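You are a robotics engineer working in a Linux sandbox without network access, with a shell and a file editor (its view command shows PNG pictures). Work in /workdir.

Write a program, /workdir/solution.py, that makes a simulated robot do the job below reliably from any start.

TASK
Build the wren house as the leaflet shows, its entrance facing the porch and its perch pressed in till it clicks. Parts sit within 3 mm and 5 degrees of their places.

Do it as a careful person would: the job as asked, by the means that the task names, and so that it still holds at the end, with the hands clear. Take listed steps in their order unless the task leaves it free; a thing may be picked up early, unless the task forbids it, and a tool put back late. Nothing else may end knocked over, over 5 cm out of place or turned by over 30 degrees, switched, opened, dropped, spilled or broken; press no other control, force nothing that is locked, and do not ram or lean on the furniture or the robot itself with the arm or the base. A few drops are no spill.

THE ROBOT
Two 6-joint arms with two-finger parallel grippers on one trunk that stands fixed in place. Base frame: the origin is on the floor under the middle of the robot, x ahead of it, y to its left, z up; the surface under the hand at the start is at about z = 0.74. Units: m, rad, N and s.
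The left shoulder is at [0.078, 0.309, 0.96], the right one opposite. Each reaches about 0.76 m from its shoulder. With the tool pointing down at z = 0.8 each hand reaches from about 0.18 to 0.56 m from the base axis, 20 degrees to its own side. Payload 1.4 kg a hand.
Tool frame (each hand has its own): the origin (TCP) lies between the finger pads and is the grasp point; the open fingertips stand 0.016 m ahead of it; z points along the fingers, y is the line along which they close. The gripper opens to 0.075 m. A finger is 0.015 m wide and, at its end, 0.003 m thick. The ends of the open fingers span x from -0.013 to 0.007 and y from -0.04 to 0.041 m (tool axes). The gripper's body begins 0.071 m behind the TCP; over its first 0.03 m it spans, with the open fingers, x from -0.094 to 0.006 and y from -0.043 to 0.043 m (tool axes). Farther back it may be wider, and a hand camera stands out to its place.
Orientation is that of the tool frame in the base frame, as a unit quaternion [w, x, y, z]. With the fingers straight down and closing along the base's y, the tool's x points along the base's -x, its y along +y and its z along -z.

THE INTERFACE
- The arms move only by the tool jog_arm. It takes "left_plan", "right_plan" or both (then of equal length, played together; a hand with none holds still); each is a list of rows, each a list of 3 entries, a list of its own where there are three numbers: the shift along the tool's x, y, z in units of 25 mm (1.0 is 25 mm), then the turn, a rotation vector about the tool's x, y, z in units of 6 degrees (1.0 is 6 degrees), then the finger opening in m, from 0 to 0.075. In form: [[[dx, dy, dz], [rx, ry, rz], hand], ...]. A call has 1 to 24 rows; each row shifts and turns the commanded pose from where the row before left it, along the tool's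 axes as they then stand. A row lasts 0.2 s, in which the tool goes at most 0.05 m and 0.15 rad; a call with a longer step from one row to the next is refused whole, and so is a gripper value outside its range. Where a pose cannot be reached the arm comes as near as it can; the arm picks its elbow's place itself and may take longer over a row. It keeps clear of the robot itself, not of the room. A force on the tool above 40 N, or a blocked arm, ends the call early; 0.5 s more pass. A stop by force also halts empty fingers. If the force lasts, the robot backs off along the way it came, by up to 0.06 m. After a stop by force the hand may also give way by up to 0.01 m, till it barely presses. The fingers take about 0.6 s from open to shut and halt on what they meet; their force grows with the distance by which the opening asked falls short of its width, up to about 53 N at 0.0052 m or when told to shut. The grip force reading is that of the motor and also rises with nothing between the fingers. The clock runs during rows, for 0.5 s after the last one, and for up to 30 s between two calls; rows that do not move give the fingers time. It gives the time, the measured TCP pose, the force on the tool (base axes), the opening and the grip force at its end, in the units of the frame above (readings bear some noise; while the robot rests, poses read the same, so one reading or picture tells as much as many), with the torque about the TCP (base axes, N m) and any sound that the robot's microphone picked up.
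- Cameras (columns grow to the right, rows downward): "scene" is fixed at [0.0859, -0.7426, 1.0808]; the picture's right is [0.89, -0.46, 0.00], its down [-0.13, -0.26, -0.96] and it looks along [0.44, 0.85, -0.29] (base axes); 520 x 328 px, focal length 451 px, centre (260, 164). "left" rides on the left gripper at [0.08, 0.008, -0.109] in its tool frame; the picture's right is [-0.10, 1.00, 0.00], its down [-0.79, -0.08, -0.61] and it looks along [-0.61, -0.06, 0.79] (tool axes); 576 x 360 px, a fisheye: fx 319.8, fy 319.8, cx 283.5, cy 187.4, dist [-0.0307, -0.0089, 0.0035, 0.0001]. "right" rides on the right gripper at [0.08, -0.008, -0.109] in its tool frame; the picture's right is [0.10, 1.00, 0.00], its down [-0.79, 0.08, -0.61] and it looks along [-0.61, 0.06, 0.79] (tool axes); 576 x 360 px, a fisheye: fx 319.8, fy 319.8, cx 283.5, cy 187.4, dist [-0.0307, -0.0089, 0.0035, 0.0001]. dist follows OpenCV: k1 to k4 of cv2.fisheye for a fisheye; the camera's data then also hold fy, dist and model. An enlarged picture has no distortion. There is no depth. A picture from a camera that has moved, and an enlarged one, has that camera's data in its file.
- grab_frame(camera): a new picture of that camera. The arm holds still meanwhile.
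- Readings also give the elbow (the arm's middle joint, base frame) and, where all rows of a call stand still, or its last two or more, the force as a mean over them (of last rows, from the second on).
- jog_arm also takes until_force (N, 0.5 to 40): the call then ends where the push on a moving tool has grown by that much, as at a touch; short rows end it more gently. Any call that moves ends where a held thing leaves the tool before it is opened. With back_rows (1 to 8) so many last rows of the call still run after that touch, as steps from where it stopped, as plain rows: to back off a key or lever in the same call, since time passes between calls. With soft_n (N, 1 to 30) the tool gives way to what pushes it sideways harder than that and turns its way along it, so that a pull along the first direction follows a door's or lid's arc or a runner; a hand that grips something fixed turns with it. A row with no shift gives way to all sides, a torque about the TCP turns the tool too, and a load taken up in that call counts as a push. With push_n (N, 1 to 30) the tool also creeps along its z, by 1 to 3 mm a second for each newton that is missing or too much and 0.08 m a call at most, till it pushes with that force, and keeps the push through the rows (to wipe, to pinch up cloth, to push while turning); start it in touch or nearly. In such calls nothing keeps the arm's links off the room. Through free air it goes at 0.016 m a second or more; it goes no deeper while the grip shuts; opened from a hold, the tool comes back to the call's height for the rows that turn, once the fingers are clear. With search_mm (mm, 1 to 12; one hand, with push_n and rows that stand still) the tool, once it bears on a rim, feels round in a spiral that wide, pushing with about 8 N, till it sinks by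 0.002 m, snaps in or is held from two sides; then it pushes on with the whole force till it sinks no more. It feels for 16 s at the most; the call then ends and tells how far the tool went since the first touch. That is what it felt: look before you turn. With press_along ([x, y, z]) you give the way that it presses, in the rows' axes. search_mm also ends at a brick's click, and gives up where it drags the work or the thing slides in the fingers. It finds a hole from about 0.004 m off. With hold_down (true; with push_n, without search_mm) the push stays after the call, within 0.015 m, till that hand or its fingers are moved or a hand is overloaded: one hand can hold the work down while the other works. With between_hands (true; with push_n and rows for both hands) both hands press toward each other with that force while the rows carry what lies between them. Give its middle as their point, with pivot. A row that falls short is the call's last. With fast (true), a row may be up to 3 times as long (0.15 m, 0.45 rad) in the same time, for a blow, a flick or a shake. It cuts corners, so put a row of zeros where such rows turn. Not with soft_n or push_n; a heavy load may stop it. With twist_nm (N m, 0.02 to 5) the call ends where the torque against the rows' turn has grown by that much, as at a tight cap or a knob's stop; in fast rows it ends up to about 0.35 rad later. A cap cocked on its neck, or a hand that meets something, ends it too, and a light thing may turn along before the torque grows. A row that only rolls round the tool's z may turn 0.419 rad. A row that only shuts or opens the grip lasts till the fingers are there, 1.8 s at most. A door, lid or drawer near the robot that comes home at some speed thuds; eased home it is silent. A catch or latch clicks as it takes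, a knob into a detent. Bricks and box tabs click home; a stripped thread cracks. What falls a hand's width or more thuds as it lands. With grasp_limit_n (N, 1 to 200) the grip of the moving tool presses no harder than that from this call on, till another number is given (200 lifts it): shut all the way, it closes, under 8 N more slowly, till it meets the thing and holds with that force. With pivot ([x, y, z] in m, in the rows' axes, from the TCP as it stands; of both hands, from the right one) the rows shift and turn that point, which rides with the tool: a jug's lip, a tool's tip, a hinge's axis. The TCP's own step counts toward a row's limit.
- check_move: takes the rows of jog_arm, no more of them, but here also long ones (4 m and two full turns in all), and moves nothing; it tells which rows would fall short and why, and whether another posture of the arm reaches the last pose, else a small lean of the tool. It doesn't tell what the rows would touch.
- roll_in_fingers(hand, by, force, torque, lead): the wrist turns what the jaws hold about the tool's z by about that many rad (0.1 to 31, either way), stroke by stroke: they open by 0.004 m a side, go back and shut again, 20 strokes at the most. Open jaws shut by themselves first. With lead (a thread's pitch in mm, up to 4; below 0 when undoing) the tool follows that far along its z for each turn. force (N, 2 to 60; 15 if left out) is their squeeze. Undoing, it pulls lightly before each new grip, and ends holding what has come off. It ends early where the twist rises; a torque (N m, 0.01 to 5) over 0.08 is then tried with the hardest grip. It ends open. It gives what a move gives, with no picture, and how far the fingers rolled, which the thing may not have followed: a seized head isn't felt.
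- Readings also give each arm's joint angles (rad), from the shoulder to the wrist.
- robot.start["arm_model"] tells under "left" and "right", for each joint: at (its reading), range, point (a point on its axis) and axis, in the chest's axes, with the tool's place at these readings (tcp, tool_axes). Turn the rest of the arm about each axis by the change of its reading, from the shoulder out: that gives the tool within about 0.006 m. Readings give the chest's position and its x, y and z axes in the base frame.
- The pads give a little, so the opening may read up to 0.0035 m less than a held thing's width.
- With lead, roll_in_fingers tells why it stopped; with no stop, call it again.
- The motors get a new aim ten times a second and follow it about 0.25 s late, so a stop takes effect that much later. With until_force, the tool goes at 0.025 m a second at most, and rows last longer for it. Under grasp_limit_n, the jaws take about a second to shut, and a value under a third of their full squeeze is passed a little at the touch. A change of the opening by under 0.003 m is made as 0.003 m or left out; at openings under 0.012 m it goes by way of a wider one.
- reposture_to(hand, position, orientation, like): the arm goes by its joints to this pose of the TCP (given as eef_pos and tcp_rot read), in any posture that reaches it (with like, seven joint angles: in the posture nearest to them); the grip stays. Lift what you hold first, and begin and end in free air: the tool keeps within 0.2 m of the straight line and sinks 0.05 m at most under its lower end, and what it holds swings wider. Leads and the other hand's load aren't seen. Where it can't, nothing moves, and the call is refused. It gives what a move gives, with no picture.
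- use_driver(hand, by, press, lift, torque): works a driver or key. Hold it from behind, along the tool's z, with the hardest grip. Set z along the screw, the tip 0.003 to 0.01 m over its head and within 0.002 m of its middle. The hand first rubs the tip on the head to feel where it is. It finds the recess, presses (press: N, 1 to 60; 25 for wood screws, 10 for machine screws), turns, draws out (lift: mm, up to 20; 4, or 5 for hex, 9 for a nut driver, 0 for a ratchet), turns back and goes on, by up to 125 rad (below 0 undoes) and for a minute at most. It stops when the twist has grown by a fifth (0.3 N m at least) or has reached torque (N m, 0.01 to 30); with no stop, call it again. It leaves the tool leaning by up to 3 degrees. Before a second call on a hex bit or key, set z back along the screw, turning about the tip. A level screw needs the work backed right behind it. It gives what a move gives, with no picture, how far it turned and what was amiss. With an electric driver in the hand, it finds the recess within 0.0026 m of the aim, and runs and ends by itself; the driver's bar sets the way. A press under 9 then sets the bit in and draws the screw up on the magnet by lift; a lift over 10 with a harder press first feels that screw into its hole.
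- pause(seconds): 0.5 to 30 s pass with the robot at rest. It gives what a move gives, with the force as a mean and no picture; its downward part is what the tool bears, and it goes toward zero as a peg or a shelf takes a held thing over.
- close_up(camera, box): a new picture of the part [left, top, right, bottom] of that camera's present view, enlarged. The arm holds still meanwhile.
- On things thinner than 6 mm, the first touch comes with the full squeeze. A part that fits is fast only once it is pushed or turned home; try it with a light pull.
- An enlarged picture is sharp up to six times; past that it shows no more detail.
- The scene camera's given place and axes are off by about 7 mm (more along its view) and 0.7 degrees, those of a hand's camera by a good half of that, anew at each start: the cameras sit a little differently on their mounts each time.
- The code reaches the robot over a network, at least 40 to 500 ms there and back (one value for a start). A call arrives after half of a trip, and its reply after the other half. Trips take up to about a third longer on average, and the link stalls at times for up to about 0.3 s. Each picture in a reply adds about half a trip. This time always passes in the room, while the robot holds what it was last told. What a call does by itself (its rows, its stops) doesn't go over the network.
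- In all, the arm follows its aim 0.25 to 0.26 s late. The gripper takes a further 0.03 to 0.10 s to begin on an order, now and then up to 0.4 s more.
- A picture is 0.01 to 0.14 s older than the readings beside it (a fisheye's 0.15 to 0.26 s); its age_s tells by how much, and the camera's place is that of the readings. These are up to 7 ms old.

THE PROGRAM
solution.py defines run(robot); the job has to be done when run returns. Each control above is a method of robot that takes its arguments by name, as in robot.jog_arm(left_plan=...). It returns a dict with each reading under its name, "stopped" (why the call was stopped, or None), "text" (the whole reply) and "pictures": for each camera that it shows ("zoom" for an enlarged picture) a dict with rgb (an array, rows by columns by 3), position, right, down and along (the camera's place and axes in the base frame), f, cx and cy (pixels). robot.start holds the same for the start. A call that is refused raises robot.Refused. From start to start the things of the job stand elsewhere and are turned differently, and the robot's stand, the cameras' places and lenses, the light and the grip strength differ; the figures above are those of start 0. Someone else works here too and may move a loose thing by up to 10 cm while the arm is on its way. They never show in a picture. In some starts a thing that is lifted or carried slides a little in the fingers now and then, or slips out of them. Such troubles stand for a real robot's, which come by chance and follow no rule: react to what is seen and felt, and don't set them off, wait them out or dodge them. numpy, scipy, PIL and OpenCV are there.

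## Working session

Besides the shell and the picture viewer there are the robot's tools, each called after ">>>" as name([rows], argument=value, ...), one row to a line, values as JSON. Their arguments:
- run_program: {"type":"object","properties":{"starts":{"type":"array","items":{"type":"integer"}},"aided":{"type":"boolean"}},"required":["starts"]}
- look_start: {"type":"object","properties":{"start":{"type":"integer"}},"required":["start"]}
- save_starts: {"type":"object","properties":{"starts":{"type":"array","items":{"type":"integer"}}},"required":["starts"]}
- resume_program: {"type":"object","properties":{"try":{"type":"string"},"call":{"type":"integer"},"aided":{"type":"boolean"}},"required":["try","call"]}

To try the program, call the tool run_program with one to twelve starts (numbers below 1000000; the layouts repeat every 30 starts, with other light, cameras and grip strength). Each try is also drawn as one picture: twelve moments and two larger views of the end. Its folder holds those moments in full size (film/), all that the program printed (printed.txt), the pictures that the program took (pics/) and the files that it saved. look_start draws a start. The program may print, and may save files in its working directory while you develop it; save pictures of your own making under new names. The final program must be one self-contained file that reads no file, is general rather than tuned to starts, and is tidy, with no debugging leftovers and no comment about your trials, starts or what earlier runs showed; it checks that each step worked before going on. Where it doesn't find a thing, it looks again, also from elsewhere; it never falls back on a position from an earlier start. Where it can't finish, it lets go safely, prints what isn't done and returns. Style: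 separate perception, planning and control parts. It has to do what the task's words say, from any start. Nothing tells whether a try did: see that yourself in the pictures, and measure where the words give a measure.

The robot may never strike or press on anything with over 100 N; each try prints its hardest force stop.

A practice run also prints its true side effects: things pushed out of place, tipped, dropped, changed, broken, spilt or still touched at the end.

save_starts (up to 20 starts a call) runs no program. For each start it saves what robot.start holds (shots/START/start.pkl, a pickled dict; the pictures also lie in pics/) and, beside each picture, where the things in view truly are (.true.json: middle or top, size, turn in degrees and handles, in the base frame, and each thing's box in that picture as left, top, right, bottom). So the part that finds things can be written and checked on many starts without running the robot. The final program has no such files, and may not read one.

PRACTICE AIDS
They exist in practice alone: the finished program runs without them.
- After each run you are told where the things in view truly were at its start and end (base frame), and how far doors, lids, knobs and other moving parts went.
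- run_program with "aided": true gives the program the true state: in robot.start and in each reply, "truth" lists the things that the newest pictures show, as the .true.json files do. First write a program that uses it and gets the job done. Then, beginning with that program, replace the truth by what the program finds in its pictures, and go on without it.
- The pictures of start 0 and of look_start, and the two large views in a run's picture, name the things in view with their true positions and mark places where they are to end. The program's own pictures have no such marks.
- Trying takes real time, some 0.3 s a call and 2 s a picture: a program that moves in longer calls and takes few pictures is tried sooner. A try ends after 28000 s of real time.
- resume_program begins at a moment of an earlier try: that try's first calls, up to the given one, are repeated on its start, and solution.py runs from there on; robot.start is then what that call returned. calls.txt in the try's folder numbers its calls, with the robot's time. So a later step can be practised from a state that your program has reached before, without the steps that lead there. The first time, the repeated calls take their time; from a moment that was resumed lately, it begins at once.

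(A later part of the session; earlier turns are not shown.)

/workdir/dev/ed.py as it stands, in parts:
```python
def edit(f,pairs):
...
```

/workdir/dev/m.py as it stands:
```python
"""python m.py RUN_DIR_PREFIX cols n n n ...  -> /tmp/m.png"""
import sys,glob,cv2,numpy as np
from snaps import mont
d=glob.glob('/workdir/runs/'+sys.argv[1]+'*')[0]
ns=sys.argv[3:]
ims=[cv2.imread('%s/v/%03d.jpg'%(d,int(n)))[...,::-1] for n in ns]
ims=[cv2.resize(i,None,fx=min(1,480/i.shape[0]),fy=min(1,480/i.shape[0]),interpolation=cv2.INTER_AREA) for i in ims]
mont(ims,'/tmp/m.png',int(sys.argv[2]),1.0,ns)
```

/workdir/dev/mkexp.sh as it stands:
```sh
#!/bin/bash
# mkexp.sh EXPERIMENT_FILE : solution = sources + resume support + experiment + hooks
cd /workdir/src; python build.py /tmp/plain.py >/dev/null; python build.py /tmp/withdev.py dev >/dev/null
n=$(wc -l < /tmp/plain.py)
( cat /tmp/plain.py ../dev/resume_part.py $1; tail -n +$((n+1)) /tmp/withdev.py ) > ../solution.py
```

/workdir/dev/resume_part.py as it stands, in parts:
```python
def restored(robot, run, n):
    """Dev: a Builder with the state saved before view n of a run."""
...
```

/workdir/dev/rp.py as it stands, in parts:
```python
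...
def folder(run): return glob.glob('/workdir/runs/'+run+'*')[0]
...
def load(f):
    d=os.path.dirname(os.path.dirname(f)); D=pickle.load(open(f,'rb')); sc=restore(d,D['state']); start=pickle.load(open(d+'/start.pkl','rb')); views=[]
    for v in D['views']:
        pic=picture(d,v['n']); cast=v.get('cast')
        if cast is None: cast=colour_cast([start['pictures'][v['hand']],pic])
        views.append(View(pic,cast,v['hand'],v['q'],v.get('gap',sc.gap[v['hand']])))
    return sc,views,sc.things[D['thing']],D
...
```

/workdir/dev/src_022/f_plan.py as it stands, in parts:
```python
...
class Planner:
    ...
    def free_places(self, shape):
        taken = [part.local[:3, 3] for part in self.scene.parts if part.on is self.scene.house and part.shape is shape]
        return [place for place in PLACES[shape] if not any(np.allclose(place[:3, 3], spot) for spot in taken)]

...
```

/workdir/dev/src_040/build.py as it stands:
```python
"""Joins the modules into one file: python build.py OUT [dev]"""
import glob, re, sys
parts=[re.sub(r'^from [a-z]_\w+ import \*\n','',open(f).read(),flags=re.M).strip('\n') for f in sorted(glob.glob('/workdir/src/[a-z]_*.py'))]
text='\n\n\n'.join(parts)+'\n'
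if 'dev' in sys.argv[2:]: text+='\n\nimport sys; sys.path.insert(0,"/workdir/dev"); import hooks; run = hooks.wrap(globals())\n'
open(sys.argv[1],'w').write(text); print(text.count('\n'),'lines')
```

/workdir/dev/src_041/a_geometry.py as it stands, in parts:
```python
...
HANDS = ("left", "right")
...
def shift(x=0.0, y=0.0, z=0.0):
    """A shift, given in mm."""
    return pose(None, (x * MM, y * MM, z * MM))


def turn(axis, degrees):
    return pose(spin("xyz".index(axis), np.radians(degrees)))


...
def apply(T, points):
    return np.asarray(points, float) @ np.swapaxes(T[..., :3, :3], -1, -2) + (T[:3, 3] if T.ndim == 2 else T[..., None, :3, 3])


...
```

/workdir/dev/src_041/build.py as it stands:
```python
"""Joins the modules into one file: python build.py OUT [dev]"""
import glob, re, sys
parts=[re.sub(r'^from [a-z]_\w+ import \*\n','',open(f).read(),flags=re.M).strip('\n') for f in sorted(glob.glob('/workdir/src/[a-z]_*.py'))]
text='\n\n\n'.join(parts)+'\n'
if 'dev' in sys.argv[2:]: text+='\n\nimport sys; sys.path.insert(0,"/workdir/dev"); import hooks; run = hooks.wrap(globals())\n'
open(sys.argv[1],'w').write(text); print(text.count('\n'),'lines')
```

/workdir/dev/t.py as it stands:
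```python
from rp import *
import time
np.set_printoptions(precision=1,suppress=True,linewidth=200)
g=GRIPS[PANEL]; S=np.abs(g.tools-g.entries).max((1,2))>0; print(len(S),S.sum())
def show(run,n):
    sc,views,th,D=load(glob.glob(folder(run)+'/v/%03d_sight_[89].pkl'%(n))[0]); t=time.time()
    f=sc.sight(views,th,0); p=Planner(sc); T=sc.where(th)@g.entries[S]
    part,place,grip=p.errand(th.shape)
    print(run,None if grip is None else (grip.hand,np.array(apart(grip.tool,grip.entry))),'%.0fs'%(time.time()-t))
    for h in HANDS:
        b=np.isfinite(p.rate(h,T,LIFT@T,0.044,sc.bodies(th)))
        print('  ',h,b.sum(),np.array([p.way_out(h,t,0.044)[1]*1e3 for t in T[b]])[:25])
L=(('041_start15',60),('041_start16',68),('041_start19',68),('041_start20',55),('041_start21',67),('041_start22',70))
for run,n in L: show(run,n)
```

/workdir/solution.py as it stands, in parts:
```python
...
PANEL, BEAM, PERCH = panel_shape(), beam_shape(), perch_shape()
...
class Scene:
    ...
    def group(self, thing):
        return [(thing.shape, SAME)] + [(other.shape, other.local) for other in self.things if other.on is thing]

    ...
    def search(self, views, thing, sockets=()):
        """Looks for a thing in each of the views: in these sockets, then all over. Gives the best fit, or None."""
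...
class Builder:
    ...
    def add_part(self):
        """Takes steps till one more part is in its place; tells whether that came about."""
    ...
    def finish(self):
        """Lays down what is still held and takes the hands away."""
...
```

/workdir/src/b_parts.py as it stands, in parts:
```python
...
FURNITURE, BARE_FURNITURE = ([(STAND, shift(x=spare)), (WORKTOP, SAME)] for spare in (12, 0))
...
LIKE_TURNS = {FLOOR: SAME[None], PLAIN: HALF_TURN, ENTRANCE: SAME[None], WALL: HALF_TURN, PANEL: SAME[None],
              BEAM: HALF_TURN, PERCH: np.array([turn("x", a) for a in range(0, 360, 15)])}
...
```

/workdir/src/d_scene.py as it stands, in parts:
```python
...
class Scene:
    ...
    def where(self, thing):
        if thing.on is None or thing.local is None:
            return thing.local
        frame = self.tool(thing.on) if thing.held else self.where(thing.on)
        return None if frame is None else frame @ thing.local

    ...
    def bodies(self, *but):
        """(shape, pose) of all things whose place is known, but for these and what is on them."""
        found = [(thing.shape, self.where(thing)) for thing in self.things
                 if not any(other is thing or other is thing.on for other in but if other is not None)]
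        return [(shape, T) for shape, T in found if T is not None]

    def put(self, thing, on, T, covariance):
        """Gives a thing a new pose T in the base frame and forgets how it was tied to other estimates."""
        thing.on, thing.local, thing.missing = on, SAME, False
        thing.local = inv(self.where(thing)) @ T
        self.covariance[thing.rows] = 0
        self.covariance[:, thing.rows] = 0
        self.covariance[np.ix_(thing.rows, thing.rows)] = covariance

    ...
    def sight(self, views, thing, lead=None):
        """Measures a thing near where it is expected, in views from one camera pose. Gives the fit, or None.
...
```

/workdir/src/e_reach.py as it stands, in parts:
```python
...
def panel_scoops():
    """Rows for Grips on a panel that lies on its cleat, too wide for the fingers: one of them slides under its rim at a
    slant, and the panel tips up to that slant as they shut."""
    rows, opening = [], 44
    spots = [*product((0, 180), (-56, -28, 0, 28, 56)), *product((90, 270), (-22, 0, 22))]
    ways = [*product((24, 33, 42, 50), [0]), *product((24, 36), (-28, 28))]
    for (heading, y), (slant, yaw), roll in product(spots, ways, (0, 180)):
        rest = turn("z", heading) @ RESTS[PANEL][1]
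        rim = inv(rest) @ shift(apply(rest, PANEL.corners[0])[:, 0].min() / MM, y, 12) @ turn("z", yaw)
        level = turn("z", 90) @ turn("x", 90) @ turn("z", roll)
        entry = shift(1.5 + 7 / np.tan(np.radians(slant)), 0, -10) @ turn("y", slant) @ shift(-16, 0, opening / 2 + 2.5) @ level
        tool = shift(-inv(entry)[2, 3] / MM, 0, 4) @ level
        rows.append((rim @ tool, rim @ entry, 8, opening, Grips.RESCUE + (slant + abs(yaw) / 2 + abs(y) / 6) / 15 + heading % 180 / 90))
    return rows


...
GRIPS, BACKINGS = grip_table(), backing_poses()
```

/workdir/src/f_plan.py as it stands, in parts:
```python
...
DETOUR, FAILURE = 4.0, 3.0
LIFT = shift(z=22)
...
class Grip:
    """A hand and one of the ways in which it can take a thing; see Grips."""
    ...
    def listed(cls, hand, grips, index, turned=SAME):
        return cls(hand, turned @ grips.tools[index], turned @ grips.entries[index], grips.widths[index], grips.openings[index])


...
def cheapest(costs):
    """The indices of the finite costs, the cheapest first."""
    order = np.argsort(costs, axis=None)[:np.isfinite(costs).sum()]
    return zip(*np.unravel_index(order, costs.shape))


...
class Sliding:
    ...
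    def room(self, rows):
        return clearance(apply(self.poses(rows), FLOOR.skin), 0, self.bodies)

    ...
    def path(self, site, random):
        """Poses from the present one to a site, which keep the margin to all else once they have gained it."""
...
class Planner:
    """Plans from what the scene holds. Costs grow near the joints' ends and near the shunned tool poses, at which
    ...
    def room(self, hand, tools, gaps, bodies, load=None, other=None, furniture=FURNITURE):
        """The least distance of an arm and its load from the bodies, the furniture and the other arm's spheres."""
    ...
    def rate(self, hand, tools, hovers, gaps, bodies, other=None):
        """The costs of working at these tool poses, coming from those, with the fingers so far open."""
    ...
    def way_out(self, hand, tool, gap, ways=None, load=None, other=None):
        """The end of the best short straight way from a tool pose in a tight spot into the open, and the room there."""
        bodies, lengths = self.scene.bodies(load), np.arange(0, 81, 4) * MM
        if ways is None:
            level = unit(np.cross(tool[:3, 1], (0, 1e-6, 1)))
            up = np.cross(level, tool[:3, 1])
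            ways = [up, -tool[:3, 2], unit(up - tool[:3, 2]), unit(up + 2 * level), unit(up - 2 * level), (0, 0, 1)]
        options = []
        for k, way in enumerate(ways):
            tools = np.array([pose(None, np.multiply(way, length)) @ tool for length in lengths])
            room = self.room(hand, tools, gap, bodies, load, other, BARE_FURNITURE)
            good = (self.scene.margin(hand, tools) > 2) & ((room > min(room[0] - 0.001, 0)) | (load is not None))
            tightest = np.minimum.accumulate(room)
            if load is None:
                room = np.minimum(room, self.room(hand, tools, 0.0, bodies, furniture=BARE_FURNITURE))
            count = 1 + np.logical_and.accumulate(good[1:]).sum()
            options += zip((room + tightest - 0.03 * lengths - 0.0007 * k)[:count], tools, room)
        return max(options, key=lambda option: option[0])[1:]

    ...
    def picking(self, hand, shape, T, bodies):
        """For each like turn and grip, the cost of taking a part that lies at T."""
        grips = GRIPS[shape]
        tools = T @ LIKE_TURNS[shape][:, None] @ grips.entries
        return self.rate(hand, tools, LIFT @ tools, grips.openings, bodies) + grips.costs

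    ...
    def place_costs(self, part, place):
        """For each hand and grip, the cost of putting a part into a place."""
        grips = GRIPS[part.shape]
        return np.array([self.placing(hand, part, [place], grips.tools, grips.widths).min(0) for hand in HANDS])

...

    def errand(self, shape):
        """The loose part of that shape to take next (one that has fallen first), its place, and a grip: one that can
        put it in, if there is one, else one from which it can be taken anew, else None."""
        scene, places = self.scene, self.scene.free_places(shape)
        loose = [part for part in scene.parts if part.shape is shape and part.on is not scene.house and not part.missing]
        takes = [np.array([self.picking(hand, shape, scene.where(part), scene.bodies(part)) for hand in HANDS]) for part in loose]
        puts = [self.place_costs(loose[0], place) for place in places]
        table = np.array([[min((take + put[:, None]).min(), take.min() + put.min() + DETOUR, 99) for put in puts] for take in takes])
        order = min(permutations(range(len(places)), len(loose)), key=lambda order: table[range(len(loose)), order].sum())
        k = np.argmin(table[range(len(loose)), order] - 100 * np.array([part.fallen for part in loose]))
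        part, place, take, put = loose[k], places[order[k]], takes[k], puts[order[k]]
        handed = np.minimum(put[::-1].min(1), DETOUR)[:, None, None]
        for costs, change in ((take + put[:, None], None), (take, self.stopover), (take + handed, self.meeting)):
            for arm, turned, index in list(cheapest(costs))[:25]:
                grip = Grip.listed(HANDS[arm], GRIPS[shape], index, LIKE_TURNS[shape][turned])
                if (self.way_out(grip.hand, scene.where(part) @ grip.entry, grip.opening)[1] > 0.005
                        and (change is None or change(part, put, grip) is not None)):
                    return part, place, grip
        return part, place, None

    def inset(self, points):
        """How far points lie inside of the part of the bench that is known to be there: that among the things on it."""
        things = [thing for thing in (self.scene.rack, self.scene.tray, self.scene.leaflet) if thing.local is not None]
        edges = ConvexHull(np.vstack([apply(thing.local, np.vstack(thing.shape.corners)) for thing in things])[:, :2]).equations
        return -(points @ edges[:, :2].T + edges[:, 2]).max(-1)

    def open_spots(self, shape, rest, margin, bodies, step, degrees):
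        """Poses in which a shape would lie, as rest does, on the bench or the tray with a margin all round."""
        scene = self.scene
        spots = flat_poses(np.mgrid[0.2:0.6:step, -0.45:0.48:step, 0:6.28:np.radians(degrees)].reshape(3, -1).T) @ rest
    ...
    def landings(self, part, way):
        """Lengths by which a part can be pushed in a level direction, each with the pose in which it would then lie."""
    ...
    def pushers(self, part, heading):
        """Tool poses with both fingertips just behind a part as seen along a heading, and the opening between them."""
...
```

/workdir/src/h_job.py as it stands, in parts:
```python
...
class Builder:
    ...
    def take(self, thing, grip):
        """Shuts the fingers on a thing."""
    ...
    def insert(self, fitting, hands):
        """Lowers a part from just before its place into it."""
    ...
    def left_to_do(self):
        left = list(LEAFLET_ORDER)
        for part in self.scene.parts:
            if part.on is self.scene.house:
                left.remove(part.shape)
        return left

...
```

```bash
cd /workdir/dev; cat > /tmp/e1.py <<'EOF'
import sys; sys.path.insert(0,'/workdir/dev')
from ed import edit
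edit('e_reach.py',[("""        entry = shift(1.5 + 7 / np.tan(np.radians(slant)), 0, -10) @ turn("y", slant) @ shift(-16, 0, opening / 2 + 2.5) @ level
""","""        under = (10 - 2.5 * np.cos(np.radians(slant))) / np.sin(np.radians(slant))
        entry = turn("y", slant) @ shift(under - 16, 0, opening / 2) @ level
""")])
edit('f_plan.py',[("((room > min(room[0] - 0.001, 0)) | (load is not None))","((room > min(room[0], 0) - 0.0013) | (load is not None))")])
EOF
python /tmp/e1.py; python t.py; sed -n 28,50p ../src/f_plan.py
```

```text
346 228
041_start15 ('right', array([17.2, 24. ])) 1s
   left 3 [19.9 20.  -0.8]
   right 16 [20. 20. 20. 20. 20. 20. 20. 20. 20. 20. 20. 20. 20. 20. 20. 20.]
041_start16 ('right', array([23.3, 50. ])) 0s
   left 6 [19.3 11.1 18.4  6.1  5.9 12.2]
   right 15 [20.  20.  20.  11.1 18.4 12.3 20.   8.5 12.2 15.2 10.2 20.  20.  20.  20. ]
041_start19 ('right', array([19.6, 33. ])) 0s
   left 0 []
   right 19 [20.  20.  20.  20.  20.  20.  -1.4 20.  20.  20.  20.  20.  20.  20.  20.  20.  20.  20.  20. ]
041_start20 ('left', array([17.2, 24. ])) 1s
   left 10 [20.  20.  20.  20.  20.  20.  20.  20.  19.9 -1.7]
   right 6 [20.  16.3 20.  18.2  6.6 20. ]
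041_start21 None 0s
   left 0 []
   right 0 []
041_start22 ('right', array([19.6, 33. ])) 0s
   left 33 [ 0.8 10.2 16.6 18.2 20.  20.  20.  18.   8.5 20.  20.  -1.5 10.7 19.7 20.  20.  20.  20.  -0.8 20.  20.  20.   0.8 17.  20. ]
   right 53 [14.9 20.  20.  20.  20.  -1.5 15.6 20.  20.  20.  20.  -0.8 18.9 20.  20.   8.2 20.  20.   6.6 20.  20.   3.4 20.  20.  20. ]

    @classmethod
    def listed(cls, hand, grips, index, turned=SAME):
        return cls(hand, turned @ grips.tools[index], turned @ grips.entries[index], grips.widths[index], grips.openings[index])


class Fitting:
    """A held part and its seat, given in the floor's frame. Lengths along its way count in mm from the first touch."""

    def __init__(self, scene, part, seat):
        self.scene, self.part, self.seat = scene, part, seat
        way, self.guided, leads = WAYS[part.shape]
        self.way, self.leads = np.array(way), np.array(leads) * MM

    def tool(self, out, aside=SAME):
        """The tool's pose with the part so far out, and so displaced in the floor's frame."""
        return (self.scene.where(self.scene.house) @ aside @ self.seat @ drawn_out(self.part.shape, self.guided + out)
                @ inv(self.part.local))

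    def offsets(self, aside=SAME):
        """How far the leading points are from where they are to end."""
        return apply(inv(self.scene.where(self.scene.house) @ aside @ self.seat) @ self.scene.where(self.part), self.leads) - self.leads
```

```bash
cd /workdir/dev; cat > t.py <<'EOF'
from rp import *
import time
np.set_printoptions(precision=1,suppress=True,linewidth=200)
def top(sc,name,extra=()):
    im=np.full((700,1100,3),255,np.uint8)
    P=lambda p:np.c_[550-p[:,1]*1e3,780-p[:,0]*1e3].astype(np.int32)
    for s,T in sc.bodies()+[FURNITURE[0]]+list(extra):
        for c in s.corners: cv2.polylines(im,[cv2.convexHull(P(apply(T,c)))],True,{'teal':(128,128,0),'orange':(0,128,255),'red':(0,0,200)}.get(s.main_colour,(90,90,90)),1)
    cv2.imwrite(name,im)
sc,views,th,D=load(glob.glob(folder('041_start21')+'/v/067_sight_[89].pkl')[0])
f=sc.sight(views,th,0); p=Planner(sc); print(sc.where(th)*[1,1,1,1e3]); top(sc,'/tmp/top.png')
for heading in range(0,360,20):
    way=turn('z',heading)[:3,0]; tools,gap=p.pushers(th,heading)
    if tools:
        tools=np.array(tools); c=np.array([p.rate(h,tools,LIFT@tools,gap,sc.bodies()) for h in HANDS])
        print(heading,np.isfinite(c).sum(1),[l for l,_ in p.landings(th,way)])
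EOF
python t.py; python m.py 041_start21 2 66 67
```

```text
[[  -0.3   -0.9    0.1  355.9]
 [  -1.     0.3   -0.   -48.2]
 [   0.    -0.2   -1.   762.8]
 [   0.     0.     0.  1000. ]]
0 [1 1] []
20 [3 1] []
40 [0 0] []
60 [0 0] []
80 [0 0] []
100 [0 0] []
120 [0 0] []
140 [0 0] []
160 [0 0] []
180 [2 2] []
200 [1 1] []
220 [0 0] []
240 [0 0] []
260 [0 0] []
280 [0 0] []
300 [3 3] []
320 [2 5] []
340 [1 2] []
```

View /tmp/top.png

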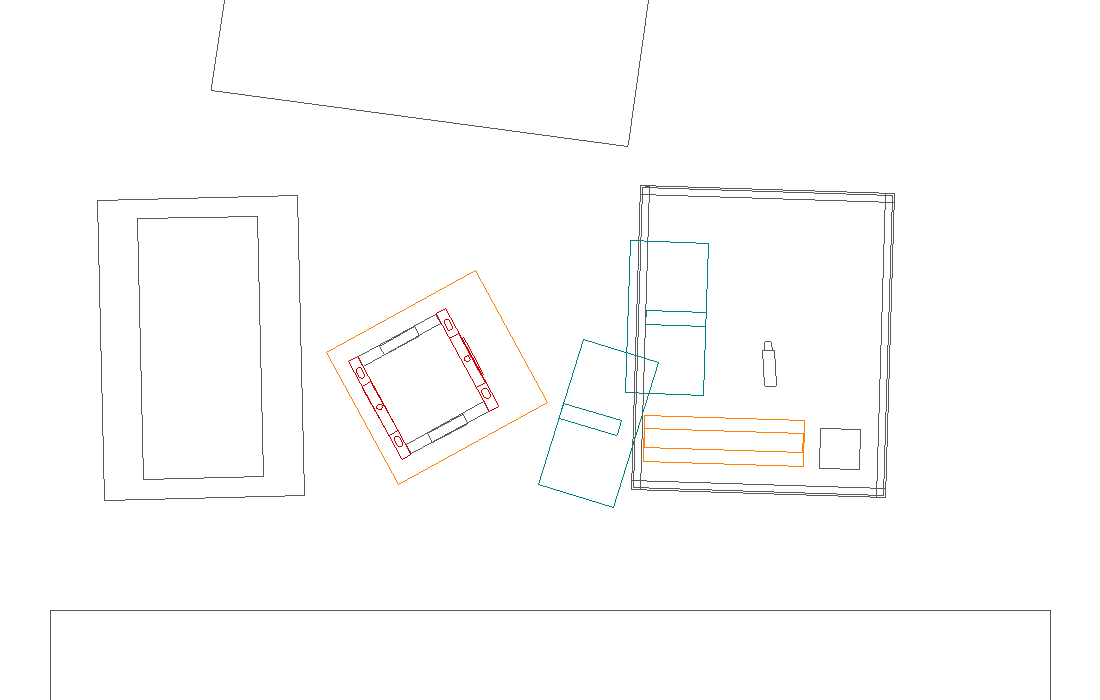

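View /tmp/m.png

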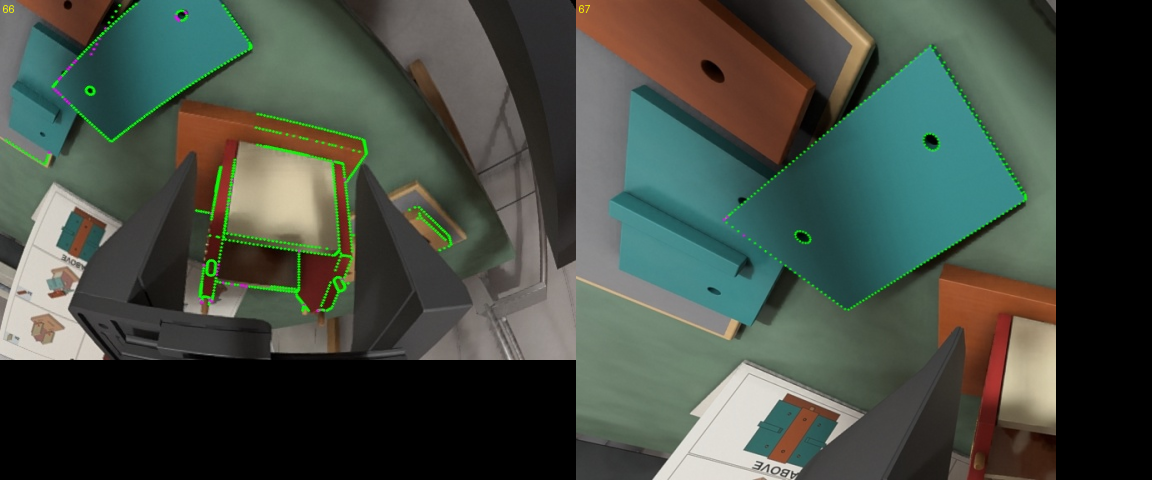

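```bash
cd /workdir/dev; cat > /tmp/e1.py <<'EOF'
import sys; sys.path.insert(0,'/workdir/dev')
from ed import edit
edit('f_plan.py',[(("    def errand(self, shape):","    def inset(self, points):"),'''    def errand(self, shape):
        """The loose part of that shape to take next (one that has fallen first), its place, and a grip; None for the
        grip if no such part can be taken."""
        scene, places = self.scene, self.scene.free_places(shape)
        loose = [part for part in scene.parts if part.shape is shape and part.on is not scene.house and not part.missing]
        takes = [np.array([self.picking(hand, shape, scene.where(part), scene.bodies(part)) for hand in HANDS]) for part in loose]
        puts = [self.place_costs(loose[0], place) for place in places]
        table = np.array([[min((take + put[:, None]).min(), take.min() + put.min() + DETOUR, 99) for put in puts] for take in takes])
        order = min(permutations(range(len(places)), len(loose)), key=lambda order: table[range(len(loose)), order].sum())
        ranks = sorted(range(len(loose)), key=lambda k: (not loose[k].fallen, table[k, order[k]]))
        for k in ranks:
            grip = self.first_grip(loose[k], takes[k], puts[order[k]])
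            if grip is not None:
                return loose[k], places[order[k]], grip
        return loose[ranks[0]], places[order[ranks[0]]], None

    def first_grip(self, part, take, put):
        """Given the costs of picking and of placing a part: a grip that can put it in, else one from which it can be
        taken anew, else None."""
        shape, handed = part.shape, np.minimum(put[::-1].min(1), DETOUR)[:, None, None]
        for costs, change in ((take + put[:, None], None), (take, self.stopover), (take + handed, self.meeting)):
            for arm, turned, index in list(cheapest(costs))[:25]:
                grip = Grip.listed(HANDS[arm], GRIPS[shape], index, LIKE_TURNS[shape][turned])
                if (self.way_out(grip.hand, self.scene.where(part) @ grip.entry, grip.opening)[1] > 0.005
                        and (change is None or change(part, put, grip) is not None)):
                    return grip
        return None

''')])
EOF
python /tmp/e1.py; cat ed.py; grep -n "def inset" ../src/f_plan.py; ls ../runs | tail -12; for s in 15 16 19 20 22; do echo == $s; grep -n -A14 "=> DROP roof" ../runs/041_start$s*/log.txt | cut -c1-150 | tail -12; done; head -5 ../runs/041_start15*/calls.txt
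```

```text
def edit(f,pairs):
    f='/workdir/src/'+f; s=open(f).read()
    for a,b in pairs:
        if isinstance(a,tuple):
            assert s.count(a[0])==1,(f,a[0],s.count(a[0]))
            i=s.index(a[0]); j=s.index(a[1],i) if a[1] else len(s); s=s[:i]+b+s[j:]
        else:
            assert s.count(a)==1,(f,a,s.count(a)); s=s.replace(a,b)
    open(f,'w').write(s)
383:    def inset(self, points):
040_start14
040_start15
040_start16
040_start17
041_start15
041_start16
041_start18
041_start19
041_start20
041_start21
041_start22
041_start23
== 15
315-       l p[452.5  40.4 971.1] lag[-0.1 -0.  -0.4 -0.   0.   0. ] F[ 1.6 -2.   0.6] gap 0.0   
316-!! the roof panel slipped out of the fingers
317- 314.8 #186 WITHDRAW left
318- 314.8 #186 WITHDRAW right
319- 314.8 #186 FIND roof panel
320-         v059l sight floor ok 0.86/119 [-0.5  0.3 -0.1  0.   0.1  0. ] s1
321-         v059l sight rack ok 0.97/31 [ 0.3  2.3 -0.1  0.2 -0.  -0.2] s10
322-         v059l sight tray ok 1.00/59 [ 0.5  0.8  0.3  0.1 -0.   0.1] s1
323-         v059l search roof panel ok 0.94/168 [-59.5 -28.7  26.4  35.9 165.1 -18.9] s-1
324-         v060l sight roof panel ok 0.98/191 [ 0.1 -0.2  0.1  0.   0.2  0.1] s1
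325- 314.8 #188 FETCH roof panel
326- 314.8 #188 NUDGE roof panel
== 16
368-       r p[393.4  72.4 902. ] lag[ 0.3  0.   0.2  0.  -0.1 -0. ] F[ 1.3  1.3 -0.1] gap 0.0   
369-!! the roof panel slipped out of the fingers
370- 425.4 #222 WITHDRAW left
371- 425.4 #222 WITHDRAW right
372- 425.4 #222 FIND roof panel
373-         v066r sight floor ok 0.93/427 [ 1.7 -0.6  1.2 -0.1 -0.2  0. ] s3
374-         v066r sight rack ok 0.88/38 [ 0.  -0.5 -0.1 -0.  -0.   0. ] s1
375-         v066r search roof panel FAIL 0.88/53  
376-       r p[379.   32.8 907.3] lag[ 0.8 -0.4 -0.4  0.3 -0.1 -0.1] F[-2.2 -1.7 -0.3] gap 0.0   
377-       r p[379.1  31.7 905.8] lag[ 1.2 -0.6  1.2  0.1  0.2 -0.1] F[-0.8 -0.5 -0.3] gap 75.0   
378-         v067r sight floor ok 0.93/383 [ 1.7  1.2  1.3 -0.  -0.2  0.3] s6
379-         v067r sight rack ok 0.94/29 [ 0.1  0.5  0.1  0.  -0.  -0.1] s2
== 19
370-       r p[356.   -8.  908.5] lag[ 0.4 -0.7  0.8 -0.  -0.1  0.1] F[1.3 1.1 0.3] gap 0.0   
371-!! the roof panel slipped out of the fingers
372- 485.5 #219 WITHDRAW left
373- 485.5 #219 WITHDRAW right
374- 485.5 #219 FIND roof panel
375-         v067r sight floor ok 0.91/403 [ 0.8  0.9  0.7  0.1 -0.1 -0.1] s3
376-         v067r sight rack ok 0.96/26 [-0.  -0.   0.1 -0.   0.   0. ] s0
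377-         v067r sight tray ok 0.98/54 [ 0.  -0.2 -0.1 -0.   0.  -0. ] s0
378-         v067r search roof panel ok 1.00/98 [ -46.9   24.1   -7.2   36.9 -153.4  -22.9] s-1
379-         v068r sight roof panel ok 1.00/123 [ 0.   0.1 -0.2  0.1 -0.  -0. ] s0
380- 485.5 #221 FETCH roof panel
381- 485.5 #221 NUDGE roof panel
== 20
280-       r p[239.8  32.2 914.6] lag[-0.   0.1 -0.1 -0.  -0.  -0. ] F[ 0.3  0.3 -0.3] gap 0.0   
281-!! the roof panel slipped out of the fingers
282- 238.6 #162 WITHDRAW left
283- 238.6 #162 WITHDRAW right
284- 238.6 #162 FIND roof panel
285-         v053r sight floor ok 0.78/458 [ 0.2 -3.4  2.2 -0.5 -0.   0.1] s14
286-         v053r sight rack ok 0.91/41 [-0.8  1.3  1.4  0.2  0.2 -0.1] s11
287-         v053r sight tray ok 0.86/163 [ 0.5  0.5  1.   0.2 -0.1  0. ] s3
288-       r p[243.2  29.1 916.6] lag[-0.7  0.9 -1.5 -0.1 -0.1 -0.1] F[ 0.1 -0.1 -0.9] gap 0.0   
289-       r p[243.7  29.9 916.8] lag[-0.5  0.7 -0.2 -0.1 -0.1 -0.1] F[-0.4 -0.4  0. ] gap 74.9   
290-         v054r sight floor ok 0.90/437 [ 1.1 -1.4  1.1 -0.3 -0.1 -0. ] s6
291-         v054r sight rack ok 0.95/80 [-0.1 -0.   0.2 -0.   0.  -0. ] s0
== 22
361-       r p[433.1  96.3 957.5] lag[-1.3 -0.3 -0.6  0.3 -0.1 -0.1] F[ 0.5  0.5 -0.3] gap 0.0   
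362-!! the roof panel slipped out of the fingers
363- 316.8 #209 WITHDRAW left
364- 316.8 #209 WITHDRAW right
365- 316.8 #209 FIND roof panel
366-         v065r sight floor ok 0.84/496 [-1.6  1.2  0.6  0.1  0.1 -0. ] s5
367-         v065r sight rack ok 0.72/42 [ 0.3  1.   0.3  0.1  0.  -0.1] s6
368-       r p[395.5   5.9 884.5] lag[-2.4  0.5  0.6  0.1 -0.1  0.1] F[ 1.7  0.4 -0.1] gap 0.0   
369-       r p[395.1   6.1 884.9] lag[-0.2  0.4 -0.4 -0.1  0.1  0. ] F[ 0.3  0.  -0.5] gap 75.0   
370-         v066r sight floor ok 0.91/490 [ 0.   1.4  1.   0.1 -0.1  0.1] s3
371-         v066r sight tray ok 0.89/33 [-0.6 -0.2 -0.1 -0.   0.1  0. ] s1
372-         v066r search roof panel ok 0.89/122 [ -25.6 -123.1   62.8   71.5  -31.1 -129.1] s-1
1 2.5 s jog_arm
2 2.6 s grab_frame
3 2.9 s close_up
4 5.7 s jog_arm
5 5.9 s grab_frame
```

```bash
cd /workdir/dev; mv DROP DROP.off; for s in 15 16 19 20 21 22; do echo == $s; grep -n -m1 -B3 "NUDGE roof" ../runs/041_start$s*/log.txt | cut -c1-110; done
cat > exp_scoop.py <<'EOF'


def run(robot):
    import os
    k = int(re.search(r'start(\d+)', os.path.basename(os.getcwd())).group(1))
    b = restored(robot, '041_start%d' % k, {15: 60, 16: 68, 19: 68, 20: 55, 21: 67, 22: 70}[k]); scene = b.scene
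    for part in scene.parts:
        if part.shape is PANEL and part.on is None and part.local[2, 2] < 0.9:
            part.fallen = part.missing = True
    b.add_part()
    b.finish()
EOF
./mkexp.sh /workdir/dev/exp_scoop.py; tail -8 ../solution.py
```

```text
== 15
323-         v059l search roof panel ok 0.94/168 [-59.5 -28.7  26.4  35.9 165.1 -18.9] s-1
324-         v060l sight roof panel ok 0.98/191 [ 0.1 -0.2  0.1  0.   0.2  0.1] s1
325- 314.8 #188 FETCH roof panel
326: 314.8 #188 NUDGE roof panel
== 16
380-         v067r search roof panel ok 1.00/111 [ -79.3   17.2   29.1   -8.  -146.2    6.6] s-1
381-         v068r sight roof panel ok 1.00/147 [-0.4 -0.4  0.5 -1.2  0.7 -0.7] s1
382- 437.9 #227 FETCH roof panel
383: 437.9 #227 NUDGE roof panel
== 19
378-         v067r search roof panel ok 1.00/98 [ -46.9   24.1   -7.2   36.9 -153.4  -22.9] s-1
379-         v068r sight roof panel ok 1.00/123 [ 0.   0.1 -0.2  0.1 -0.  -0. ] s0
380- 485.5 #221 FETCH roof panel
381: 485.5 #221 NUDGE roof panel
== 20
293-         v054r search roof panel ok 0.80/121 [-46.3   3.3  35.8  10.4 -91.6   7.1] s-1
294-         v055r sight roof panel ok 0.75/127 [-0.   0.4 -0.1 -0.2 -0.1 -0.1] s2
295- 243.1 #167 FETCH roof panel
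296: 243.1 #167 NUDGE roof panel
== 21
389-         v066r search roof panel ok 0.89/152 [ -56.8  -10.6   11.6   39.8 -154.7  -17.5] s-1
390-         v067r sight roof panel ok 0.97/195 [ 0.2  1.3 -1.3  0.4  0.3  0.1] s10
391- 408.8 #230 FETCH roof panel
392: 408.8 #230 NUDGE roof panel
== 22
385-         v069r search roof panel ok 0.92/199 [  5.4 -39.1 -26.9  35.7  90.  -21.2] s-1
386-         v070r sight roof panel ok 0.91/197 [-0.2  0.2 -0.7  0.2  0.   0. ] s4
387- 346.5 #220 FETCH roof panel
388: 346.5 #220 NUDGE roof panel
    for part in scene.parts:
        if part.shape is PANEL and part.on is None and part.local[2, 2] < 0.9:
            part.fallen = part.missing = True
    b.add_part()
    b.finish()


import sys; sys.path.insert(0,"/workdir/dev"); import hooks; run = hooks.wrap(globals())
```

>>> resume_program(try="041_start22", call=219, aided=true)

```text
start 22: the program ran to its end; ended at 407 s after 33 calls; force stops 0; side effects: none; picture: runs/042_start22/film.png
truly, at the start (base frame, m): wren house floor middle [0.443, 0.167, 0.749], turned 19.0 degrees; plain gable middle [0.599, 0.418, 0.828], turned -88.0 degrees; entrance gable middle [0.529, 0.416, 0.828], turned -88.0 degrees; wren house wall middle [0.454, 0.414, 0.803], turned -88.0 degrees; roof panel middle [0.551, -0.063, 0.759], turned -88.0 degrees; wren house wall middle [0.384, 0.412, 0.803], turned -88.0 degrees; roof panel middle [0.592, -0.227, 0.759], turned 53.0 degrees; ridge beam middle [0.423, -0.049, 0.758], turned 14.0 degrees; perch middle [0.45, -0.22, 0.755], turned 20.0 degrees; roof parts board middle [0.498, -0.124, 0.751], turned -88.0 degrees; slotted wall board middle [0.489, 0.415, 0.752], turned -88.0 degrees
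truly, at the end (base frame, m): wren house floor middle [0.442, 0.167, 0.749], turned 19.0 degrees; plain gable middle [0.421, 0.228, 0.821], turned -161.0 degrees; entrance gable middle [0.454, 0.134, 0.821], turned 19.0 degrees; wren house wall middle [0.485, 0.198, 0.796], turned 109.0 degrees; roof panel middle [0.389, 0.165, 0.868], turned -161.0 degrees; wren house wall middle [0.39, 0.165, 0.796], turned 109.0 degrees; roof panel middle [0.476, 0.02, 0.759], turned 154.0 degrees; ridge beam middle [0.423, -0.049, 0.758], turned 15.0 degrees; perch middle [0.45, -0.22, 0.755], turned 20.0 degrees; slotted wall board middle [0.489, 0.415, 0.752], turned -88.0 degrees
```

```bash
cd /workdir/runs/042_start22; cut -c1-170 log.txt | head -90; cat printed.txt
```

```text
 356.7 #2 FIND roof panel
         v001r sight floor ok 0.81/163 [-0.4  0.2  0.2  0.1  0.1  0.1] s3
         v001r sight tray ok 0.77/140 [ 0.  -0.3 -0.2 -0.1  0.  -0. ] s1
         v001r search roof panel ok 0.75/126 [ 53.1 -28.6  16.9  -5.8  -8.7  13.9] s-1
         v002r sight roof panel ok 0.62/129 [-0.1  0.2 -0.4  0.2  0.   0. ] s1
 356.7 #4 FETCH roof panel
 356.7 #4 TAKE roof panel grip[-10.3   0.   26.8   0.  145.    0. ]
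       r p[373.8  32.7 882.2] lag[-0.5  0.8  0.3 -0.2 -0.1  0. ] F[-0.1  0.1  0.1] gap 34.4   
       r p[562.1 -71.8 807.5] lag[-0.9  0.1  1.5 -0.5  0.5 -0.3] F[-2.8 -0.9  0.5] gap 34.4   
         v003r sight roof panel ok 0.87/225 [ 0.9  2.7  0.   0.4  0.  -0. ] s5
       r p[560.7 -72.8 780.1] lag[ 0.3  0.1  0.8  0.1 -0.3  0.1] F[-0.1 -0.4  1.4] gap 34.4   
         v004r sight roof panel ok 0.83/230 [-0.7  0.1 -0.2  0.1  0.  -0.1] s2
       r p[561.  -72.9 778. ] lag[-1.6  0.2 -1.4  0.1 -0.2  0.1] F[-3.9 -1.2  4.6] gap 34.4   
       r p[560.7 -72.1 777.7] lag[-2.1  0.4 -0.8 -0.4 -0.4 -0.1] F[-4.5 -1.3  4.8] gap 34.4   
       r p[562.9 -71.7 778.2] lag[-0.6 -2.2 -0.2  0.3 -0.  -0.4] F[-3.3 -1.1  5.2] gap 12.7   
 373.9 #12 WITHDRAW right
       r p[559.7 -75.  812.8] lag[ 7.9  3.1  5.8 -0.8  1.1  0.7] F[ 0.4 -0.6 -1.5] gap 12.7   
 375.5 #13 DELIVER roof panel
       r p[373.1 152.1 907.2] lag[-6.9 -3.   4.1  0.1  0.9 -2.1] F[ 0.5 -0.2  0.3] gap 12.7   
       r p[369.1 151.3 903.3] lag[-1.9 -2.4  1.7  0.2 -0.1 -0.8] F[0.9 0.6 0.2] gap 12.7   
         v005r sight floor ok 0.86/105 [ 5.3  1.2  7.3  0.6 -3.5 -0.9] s105
         v005r sight roof panel ok 0.96/215 [ 1.2  3.  -0.6  0.4  0.3 -0. ] s17
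 383.2 #16 WATCH left roof panel
       l p[ 246.5  413.1 1023.8] lag[ 0.3 -0.5  0.5  0.1  0.1 -0. ] F[0.2 0.2 0.1] gap 74.7   
       l p[ 384.   263.3 1017.5] lag[-0.3 -2.   0.   0.4  0.   0.2] F[0.1 0.6 0.8] gap 74.7   
         v006l sight floor ok 0.90/353 [-4.8 -2.7 -6.7 -0.7  3.3  0.8] s68
         v006l sight roof panel ok 0.91/182 [-1.5 -0.2 -2.2 -0.2 -0.1 -0. ] s7
         v007r sight floor ok 0.89/98 [ 0.6  1.9  2.1  0.3 -0.2 -0.1] s9
         v007r sight roof panel ok 0.94/213 [-0.2  0.1  0.3 -0.   0.2  0. ] s1
       r p[369.8 153.2 892.7] lag[ 0.9  2.4 -1.1  0.1  0.1  0.3] F[-0.4 -0.4 -0.1] gap 12.7   
 388.9 #21 INSERT  
         v008l sight floor ok 0.90/348 [-0.4  0.3 -0.1  0.1  0.1  0. ] s8
         v008l sight roof panel ok 0.93/188 [-0.6  0.3 -0.4  0.   0.1  0. ] s2
         v009r sight floor ok 0.94/97 [ 0.3  0.1  0.4  0.  -0.  -0. ] s1
         v009r sight roof panel ok 0.96/216 [ 0.   0.   0.2 -0.   0.   0. ] s1
       r p[373.1 151.2 889.6] lag[ 1.3 -0.3 -0.2 -0.   0.2 -0.3] F[-1.2 -1.4 -0.1] gap 12.7   
       r p[374.4 151.9 891.9] lag[-1.4 -0.1  0.5  0.  -0.4  0.4] F[ 0.4  1.  -1.6] gap 12.7   
       r p[374.  152.6 891.9] lag[-1.4  0.7  0.3 -0.1 -0.1  0.2] F[-0.7 -1.7 -0.2] gap 12.7   
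       r p[373.2 151.8 890.3] lag[ 0.4  0.2 -0.1  0.2 -0.1 -0.2] F[-0.1 -0.3 -0.5] gap 12.7   
       r p[381.2 155.6 880.2] lag[-2.1  1.1 -1.4 -0.1 -0.2  0.1] F[-2.9 -2.4 -0.1] gap 12.7 U  
   => depth 11.2 of 12 offsets [1.1 1.2 0.5 1.3 1.2 0.8]
 395.1 #28 RELEASE roof panel
       r p[381.8 156.1 880.3] lag[-0.2  0.2  0.6  0.1 -0.3  0.3] F[-0.7 -0.6  1.2] gap 26.8   
 395.9 #29 WITHDRAW right
       r p[381.9 156.3 916.1] lag[ 0.6  0.1  0.3  0.   0.1 -0.1] F[ 0.5  0.5 -1.5] gap 26.8   
 397.5 #30 CHECK roof panel  
         v010l sight floor ok 0.86/408 [-0.1  0.6 -0.   0.   0.1 -0.1] s4
         v010l sight roof panel ok 0.82/158 [-0.3  0.5 -0.5 -0.1  0.5  0.1] s0
         v011r sight floor ok 0.76/56 [ 0.7 -0.2  0.9  0.1 -0.1 -0.1] s2
         v011r sight roof panel ok 0.89/190 [ 0.3  0.3  1.   0.1 -0.  -0. ] s3
   => placed roof panel [-0.3  0.4  0.4  0.1  0.3  0.1]
 397.5 #32 FINISH 
 397.5 #32 WITHDRAW left
 397.5 #32 WITHDRAW right
       l p[ 245.5  409.1 1005.2] lag[-0.5 -1.  -0.2  0.2 -0.   0.3] F[ 1.4 -0.3  0.5] gap 74.7   
       r p[ 270.6 -409.4  999.9] lag[-25.    1.2   5.8   2.9  -2.   -1.9] F[ 0.4 -0.3  1.2] gap 26.8   
       r p[ 246.6 -412.4 1006.8] lag[-1.  -1.8 -1.2  0.2  0.2  0.3] F[ 1.  -0.6  0.3] gap 26.8   
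errors {'left': array([-0.7,  0.3, -0.2, -1.6, -1.1,  1.3,  0. , -0. ,  0. ,  1. ,  0.8,  0. ]), 'right': array([ 0.5,  0.3, -1.1, -1.9,  1.8, -0.3,  0. ,  0. ,  0.1,  0.
```

View /workdir/runs/042_start22/film.png

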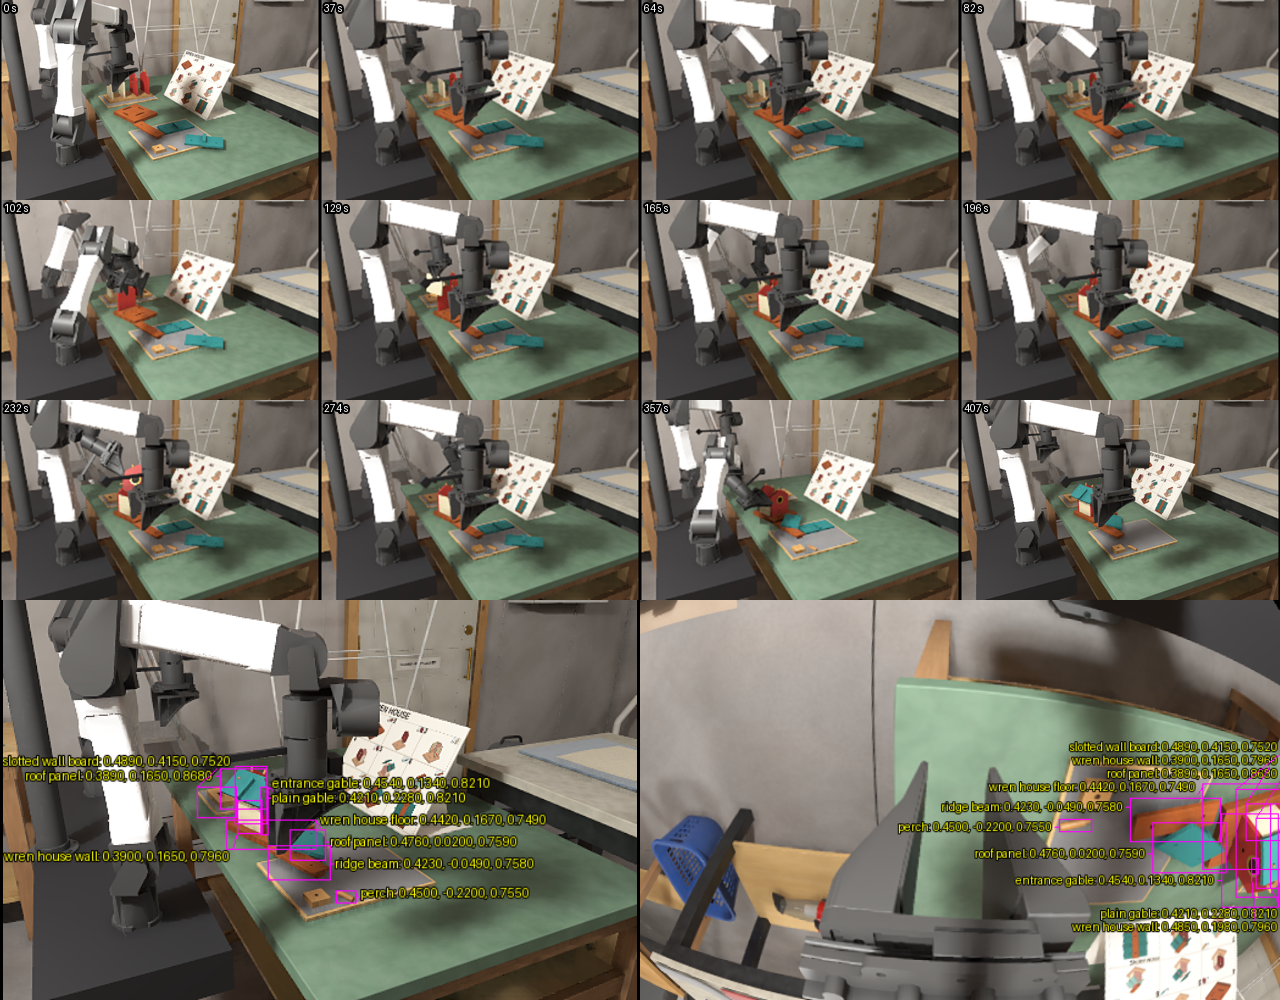

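```bash
cd /workdir/dev; python - <<'EOF'
s=open('exp_scoop.py').read()
s=s.replace("    b.add_part()\n","    while b.left_to_do()[0] is PANEL and b.add_part():\n        pass\n")
open('exp_scoop.py','w').write(s)
EOF
./mkexp.sh /workdir/dev/exp_scoop.py; python m.py 042_start22 2 1 2
```

```text
(no output)
```

View /tmp/m.png

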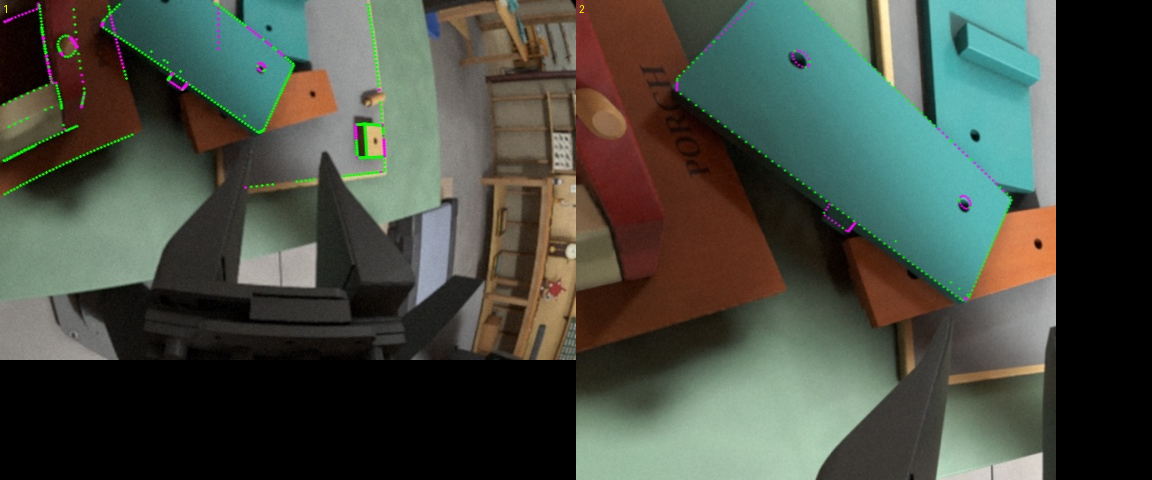

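>>> resume_program(try="041_start19", call=220, aided=true)

```text
start 19: the program ran to its end; ended at 668 s after 91 calls; force stops 0; side effects: none; picture: runs/043_start19/film.png
truly, at the start (base frame, m): wren house floor middle [0.402, 0.089, 0.749], turned 37.0 degrees; plain gable middle [0.499, 0.335, 0.828], turned -96.0 degrees; entrance gable middle [0.429, 0.342, 0.828], turned -96.0 degrees; wren house wall middle [0.355, 0.349, 0.803], turned -96.0 degrees; roof panel middle [0.406, -0.126, 0.759], turned -123.0 degrees; wren house wall middle [0.285, 0.356, 0.803], turned -96.0 degrees; roof panel middle [0.444, -0.316, 0.759], turned -26.0 degrees; ridge beam middle [0.291, -0.203, 0.758], turned 6.0 degrees; perch middle [0.298, -0.318, 0.776], turned 96.0 degrees; roof parts board middle [0.394, -0.228, 0.751], turned -84.0 degrees; slotted wall board middle [0.389, 0.346, 0.752], turned -96.0 degrees; wren house leaflet middle [0.702, 0.108, 0.873], turned -82.0 degrees
truly, at the end (base frame, m): wren house floor middle [0.401, 0.097, 0.749], turned 36.0 degrees; plain gable middle [0.363, 0.15, 0.821], turned -144.0 degrees; entrance gable middle [0.422, 0.069, 0.821], turned 36.0 degrees; wren house wall middle [0.433, 0.138, 0.796], turned 126.0 degrees; roof panel middle [0.351, 0.079, 0.868], turned -144.0 degrees; wren house wall middle [0.352, 0.08, 0.796], turned -54.0 degrees; roof panel middle [0.435, 0.139, 0.868], turned 36.0 degrees; ridge beam middle [0.291, -0.203, 0.758], turned 6.0 degrees; perch middle [0.298, -0.318, 0.776], turned 96.0 degrees; slotted wall board middle [0.389, 0.346, 0.752], turned -96.0 degrees; roof parts board middle [0.394, -0.228, 0.751], turned -84.0 degrees
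the roof panel has been moved
the roof panel slipped out of the fingers
```

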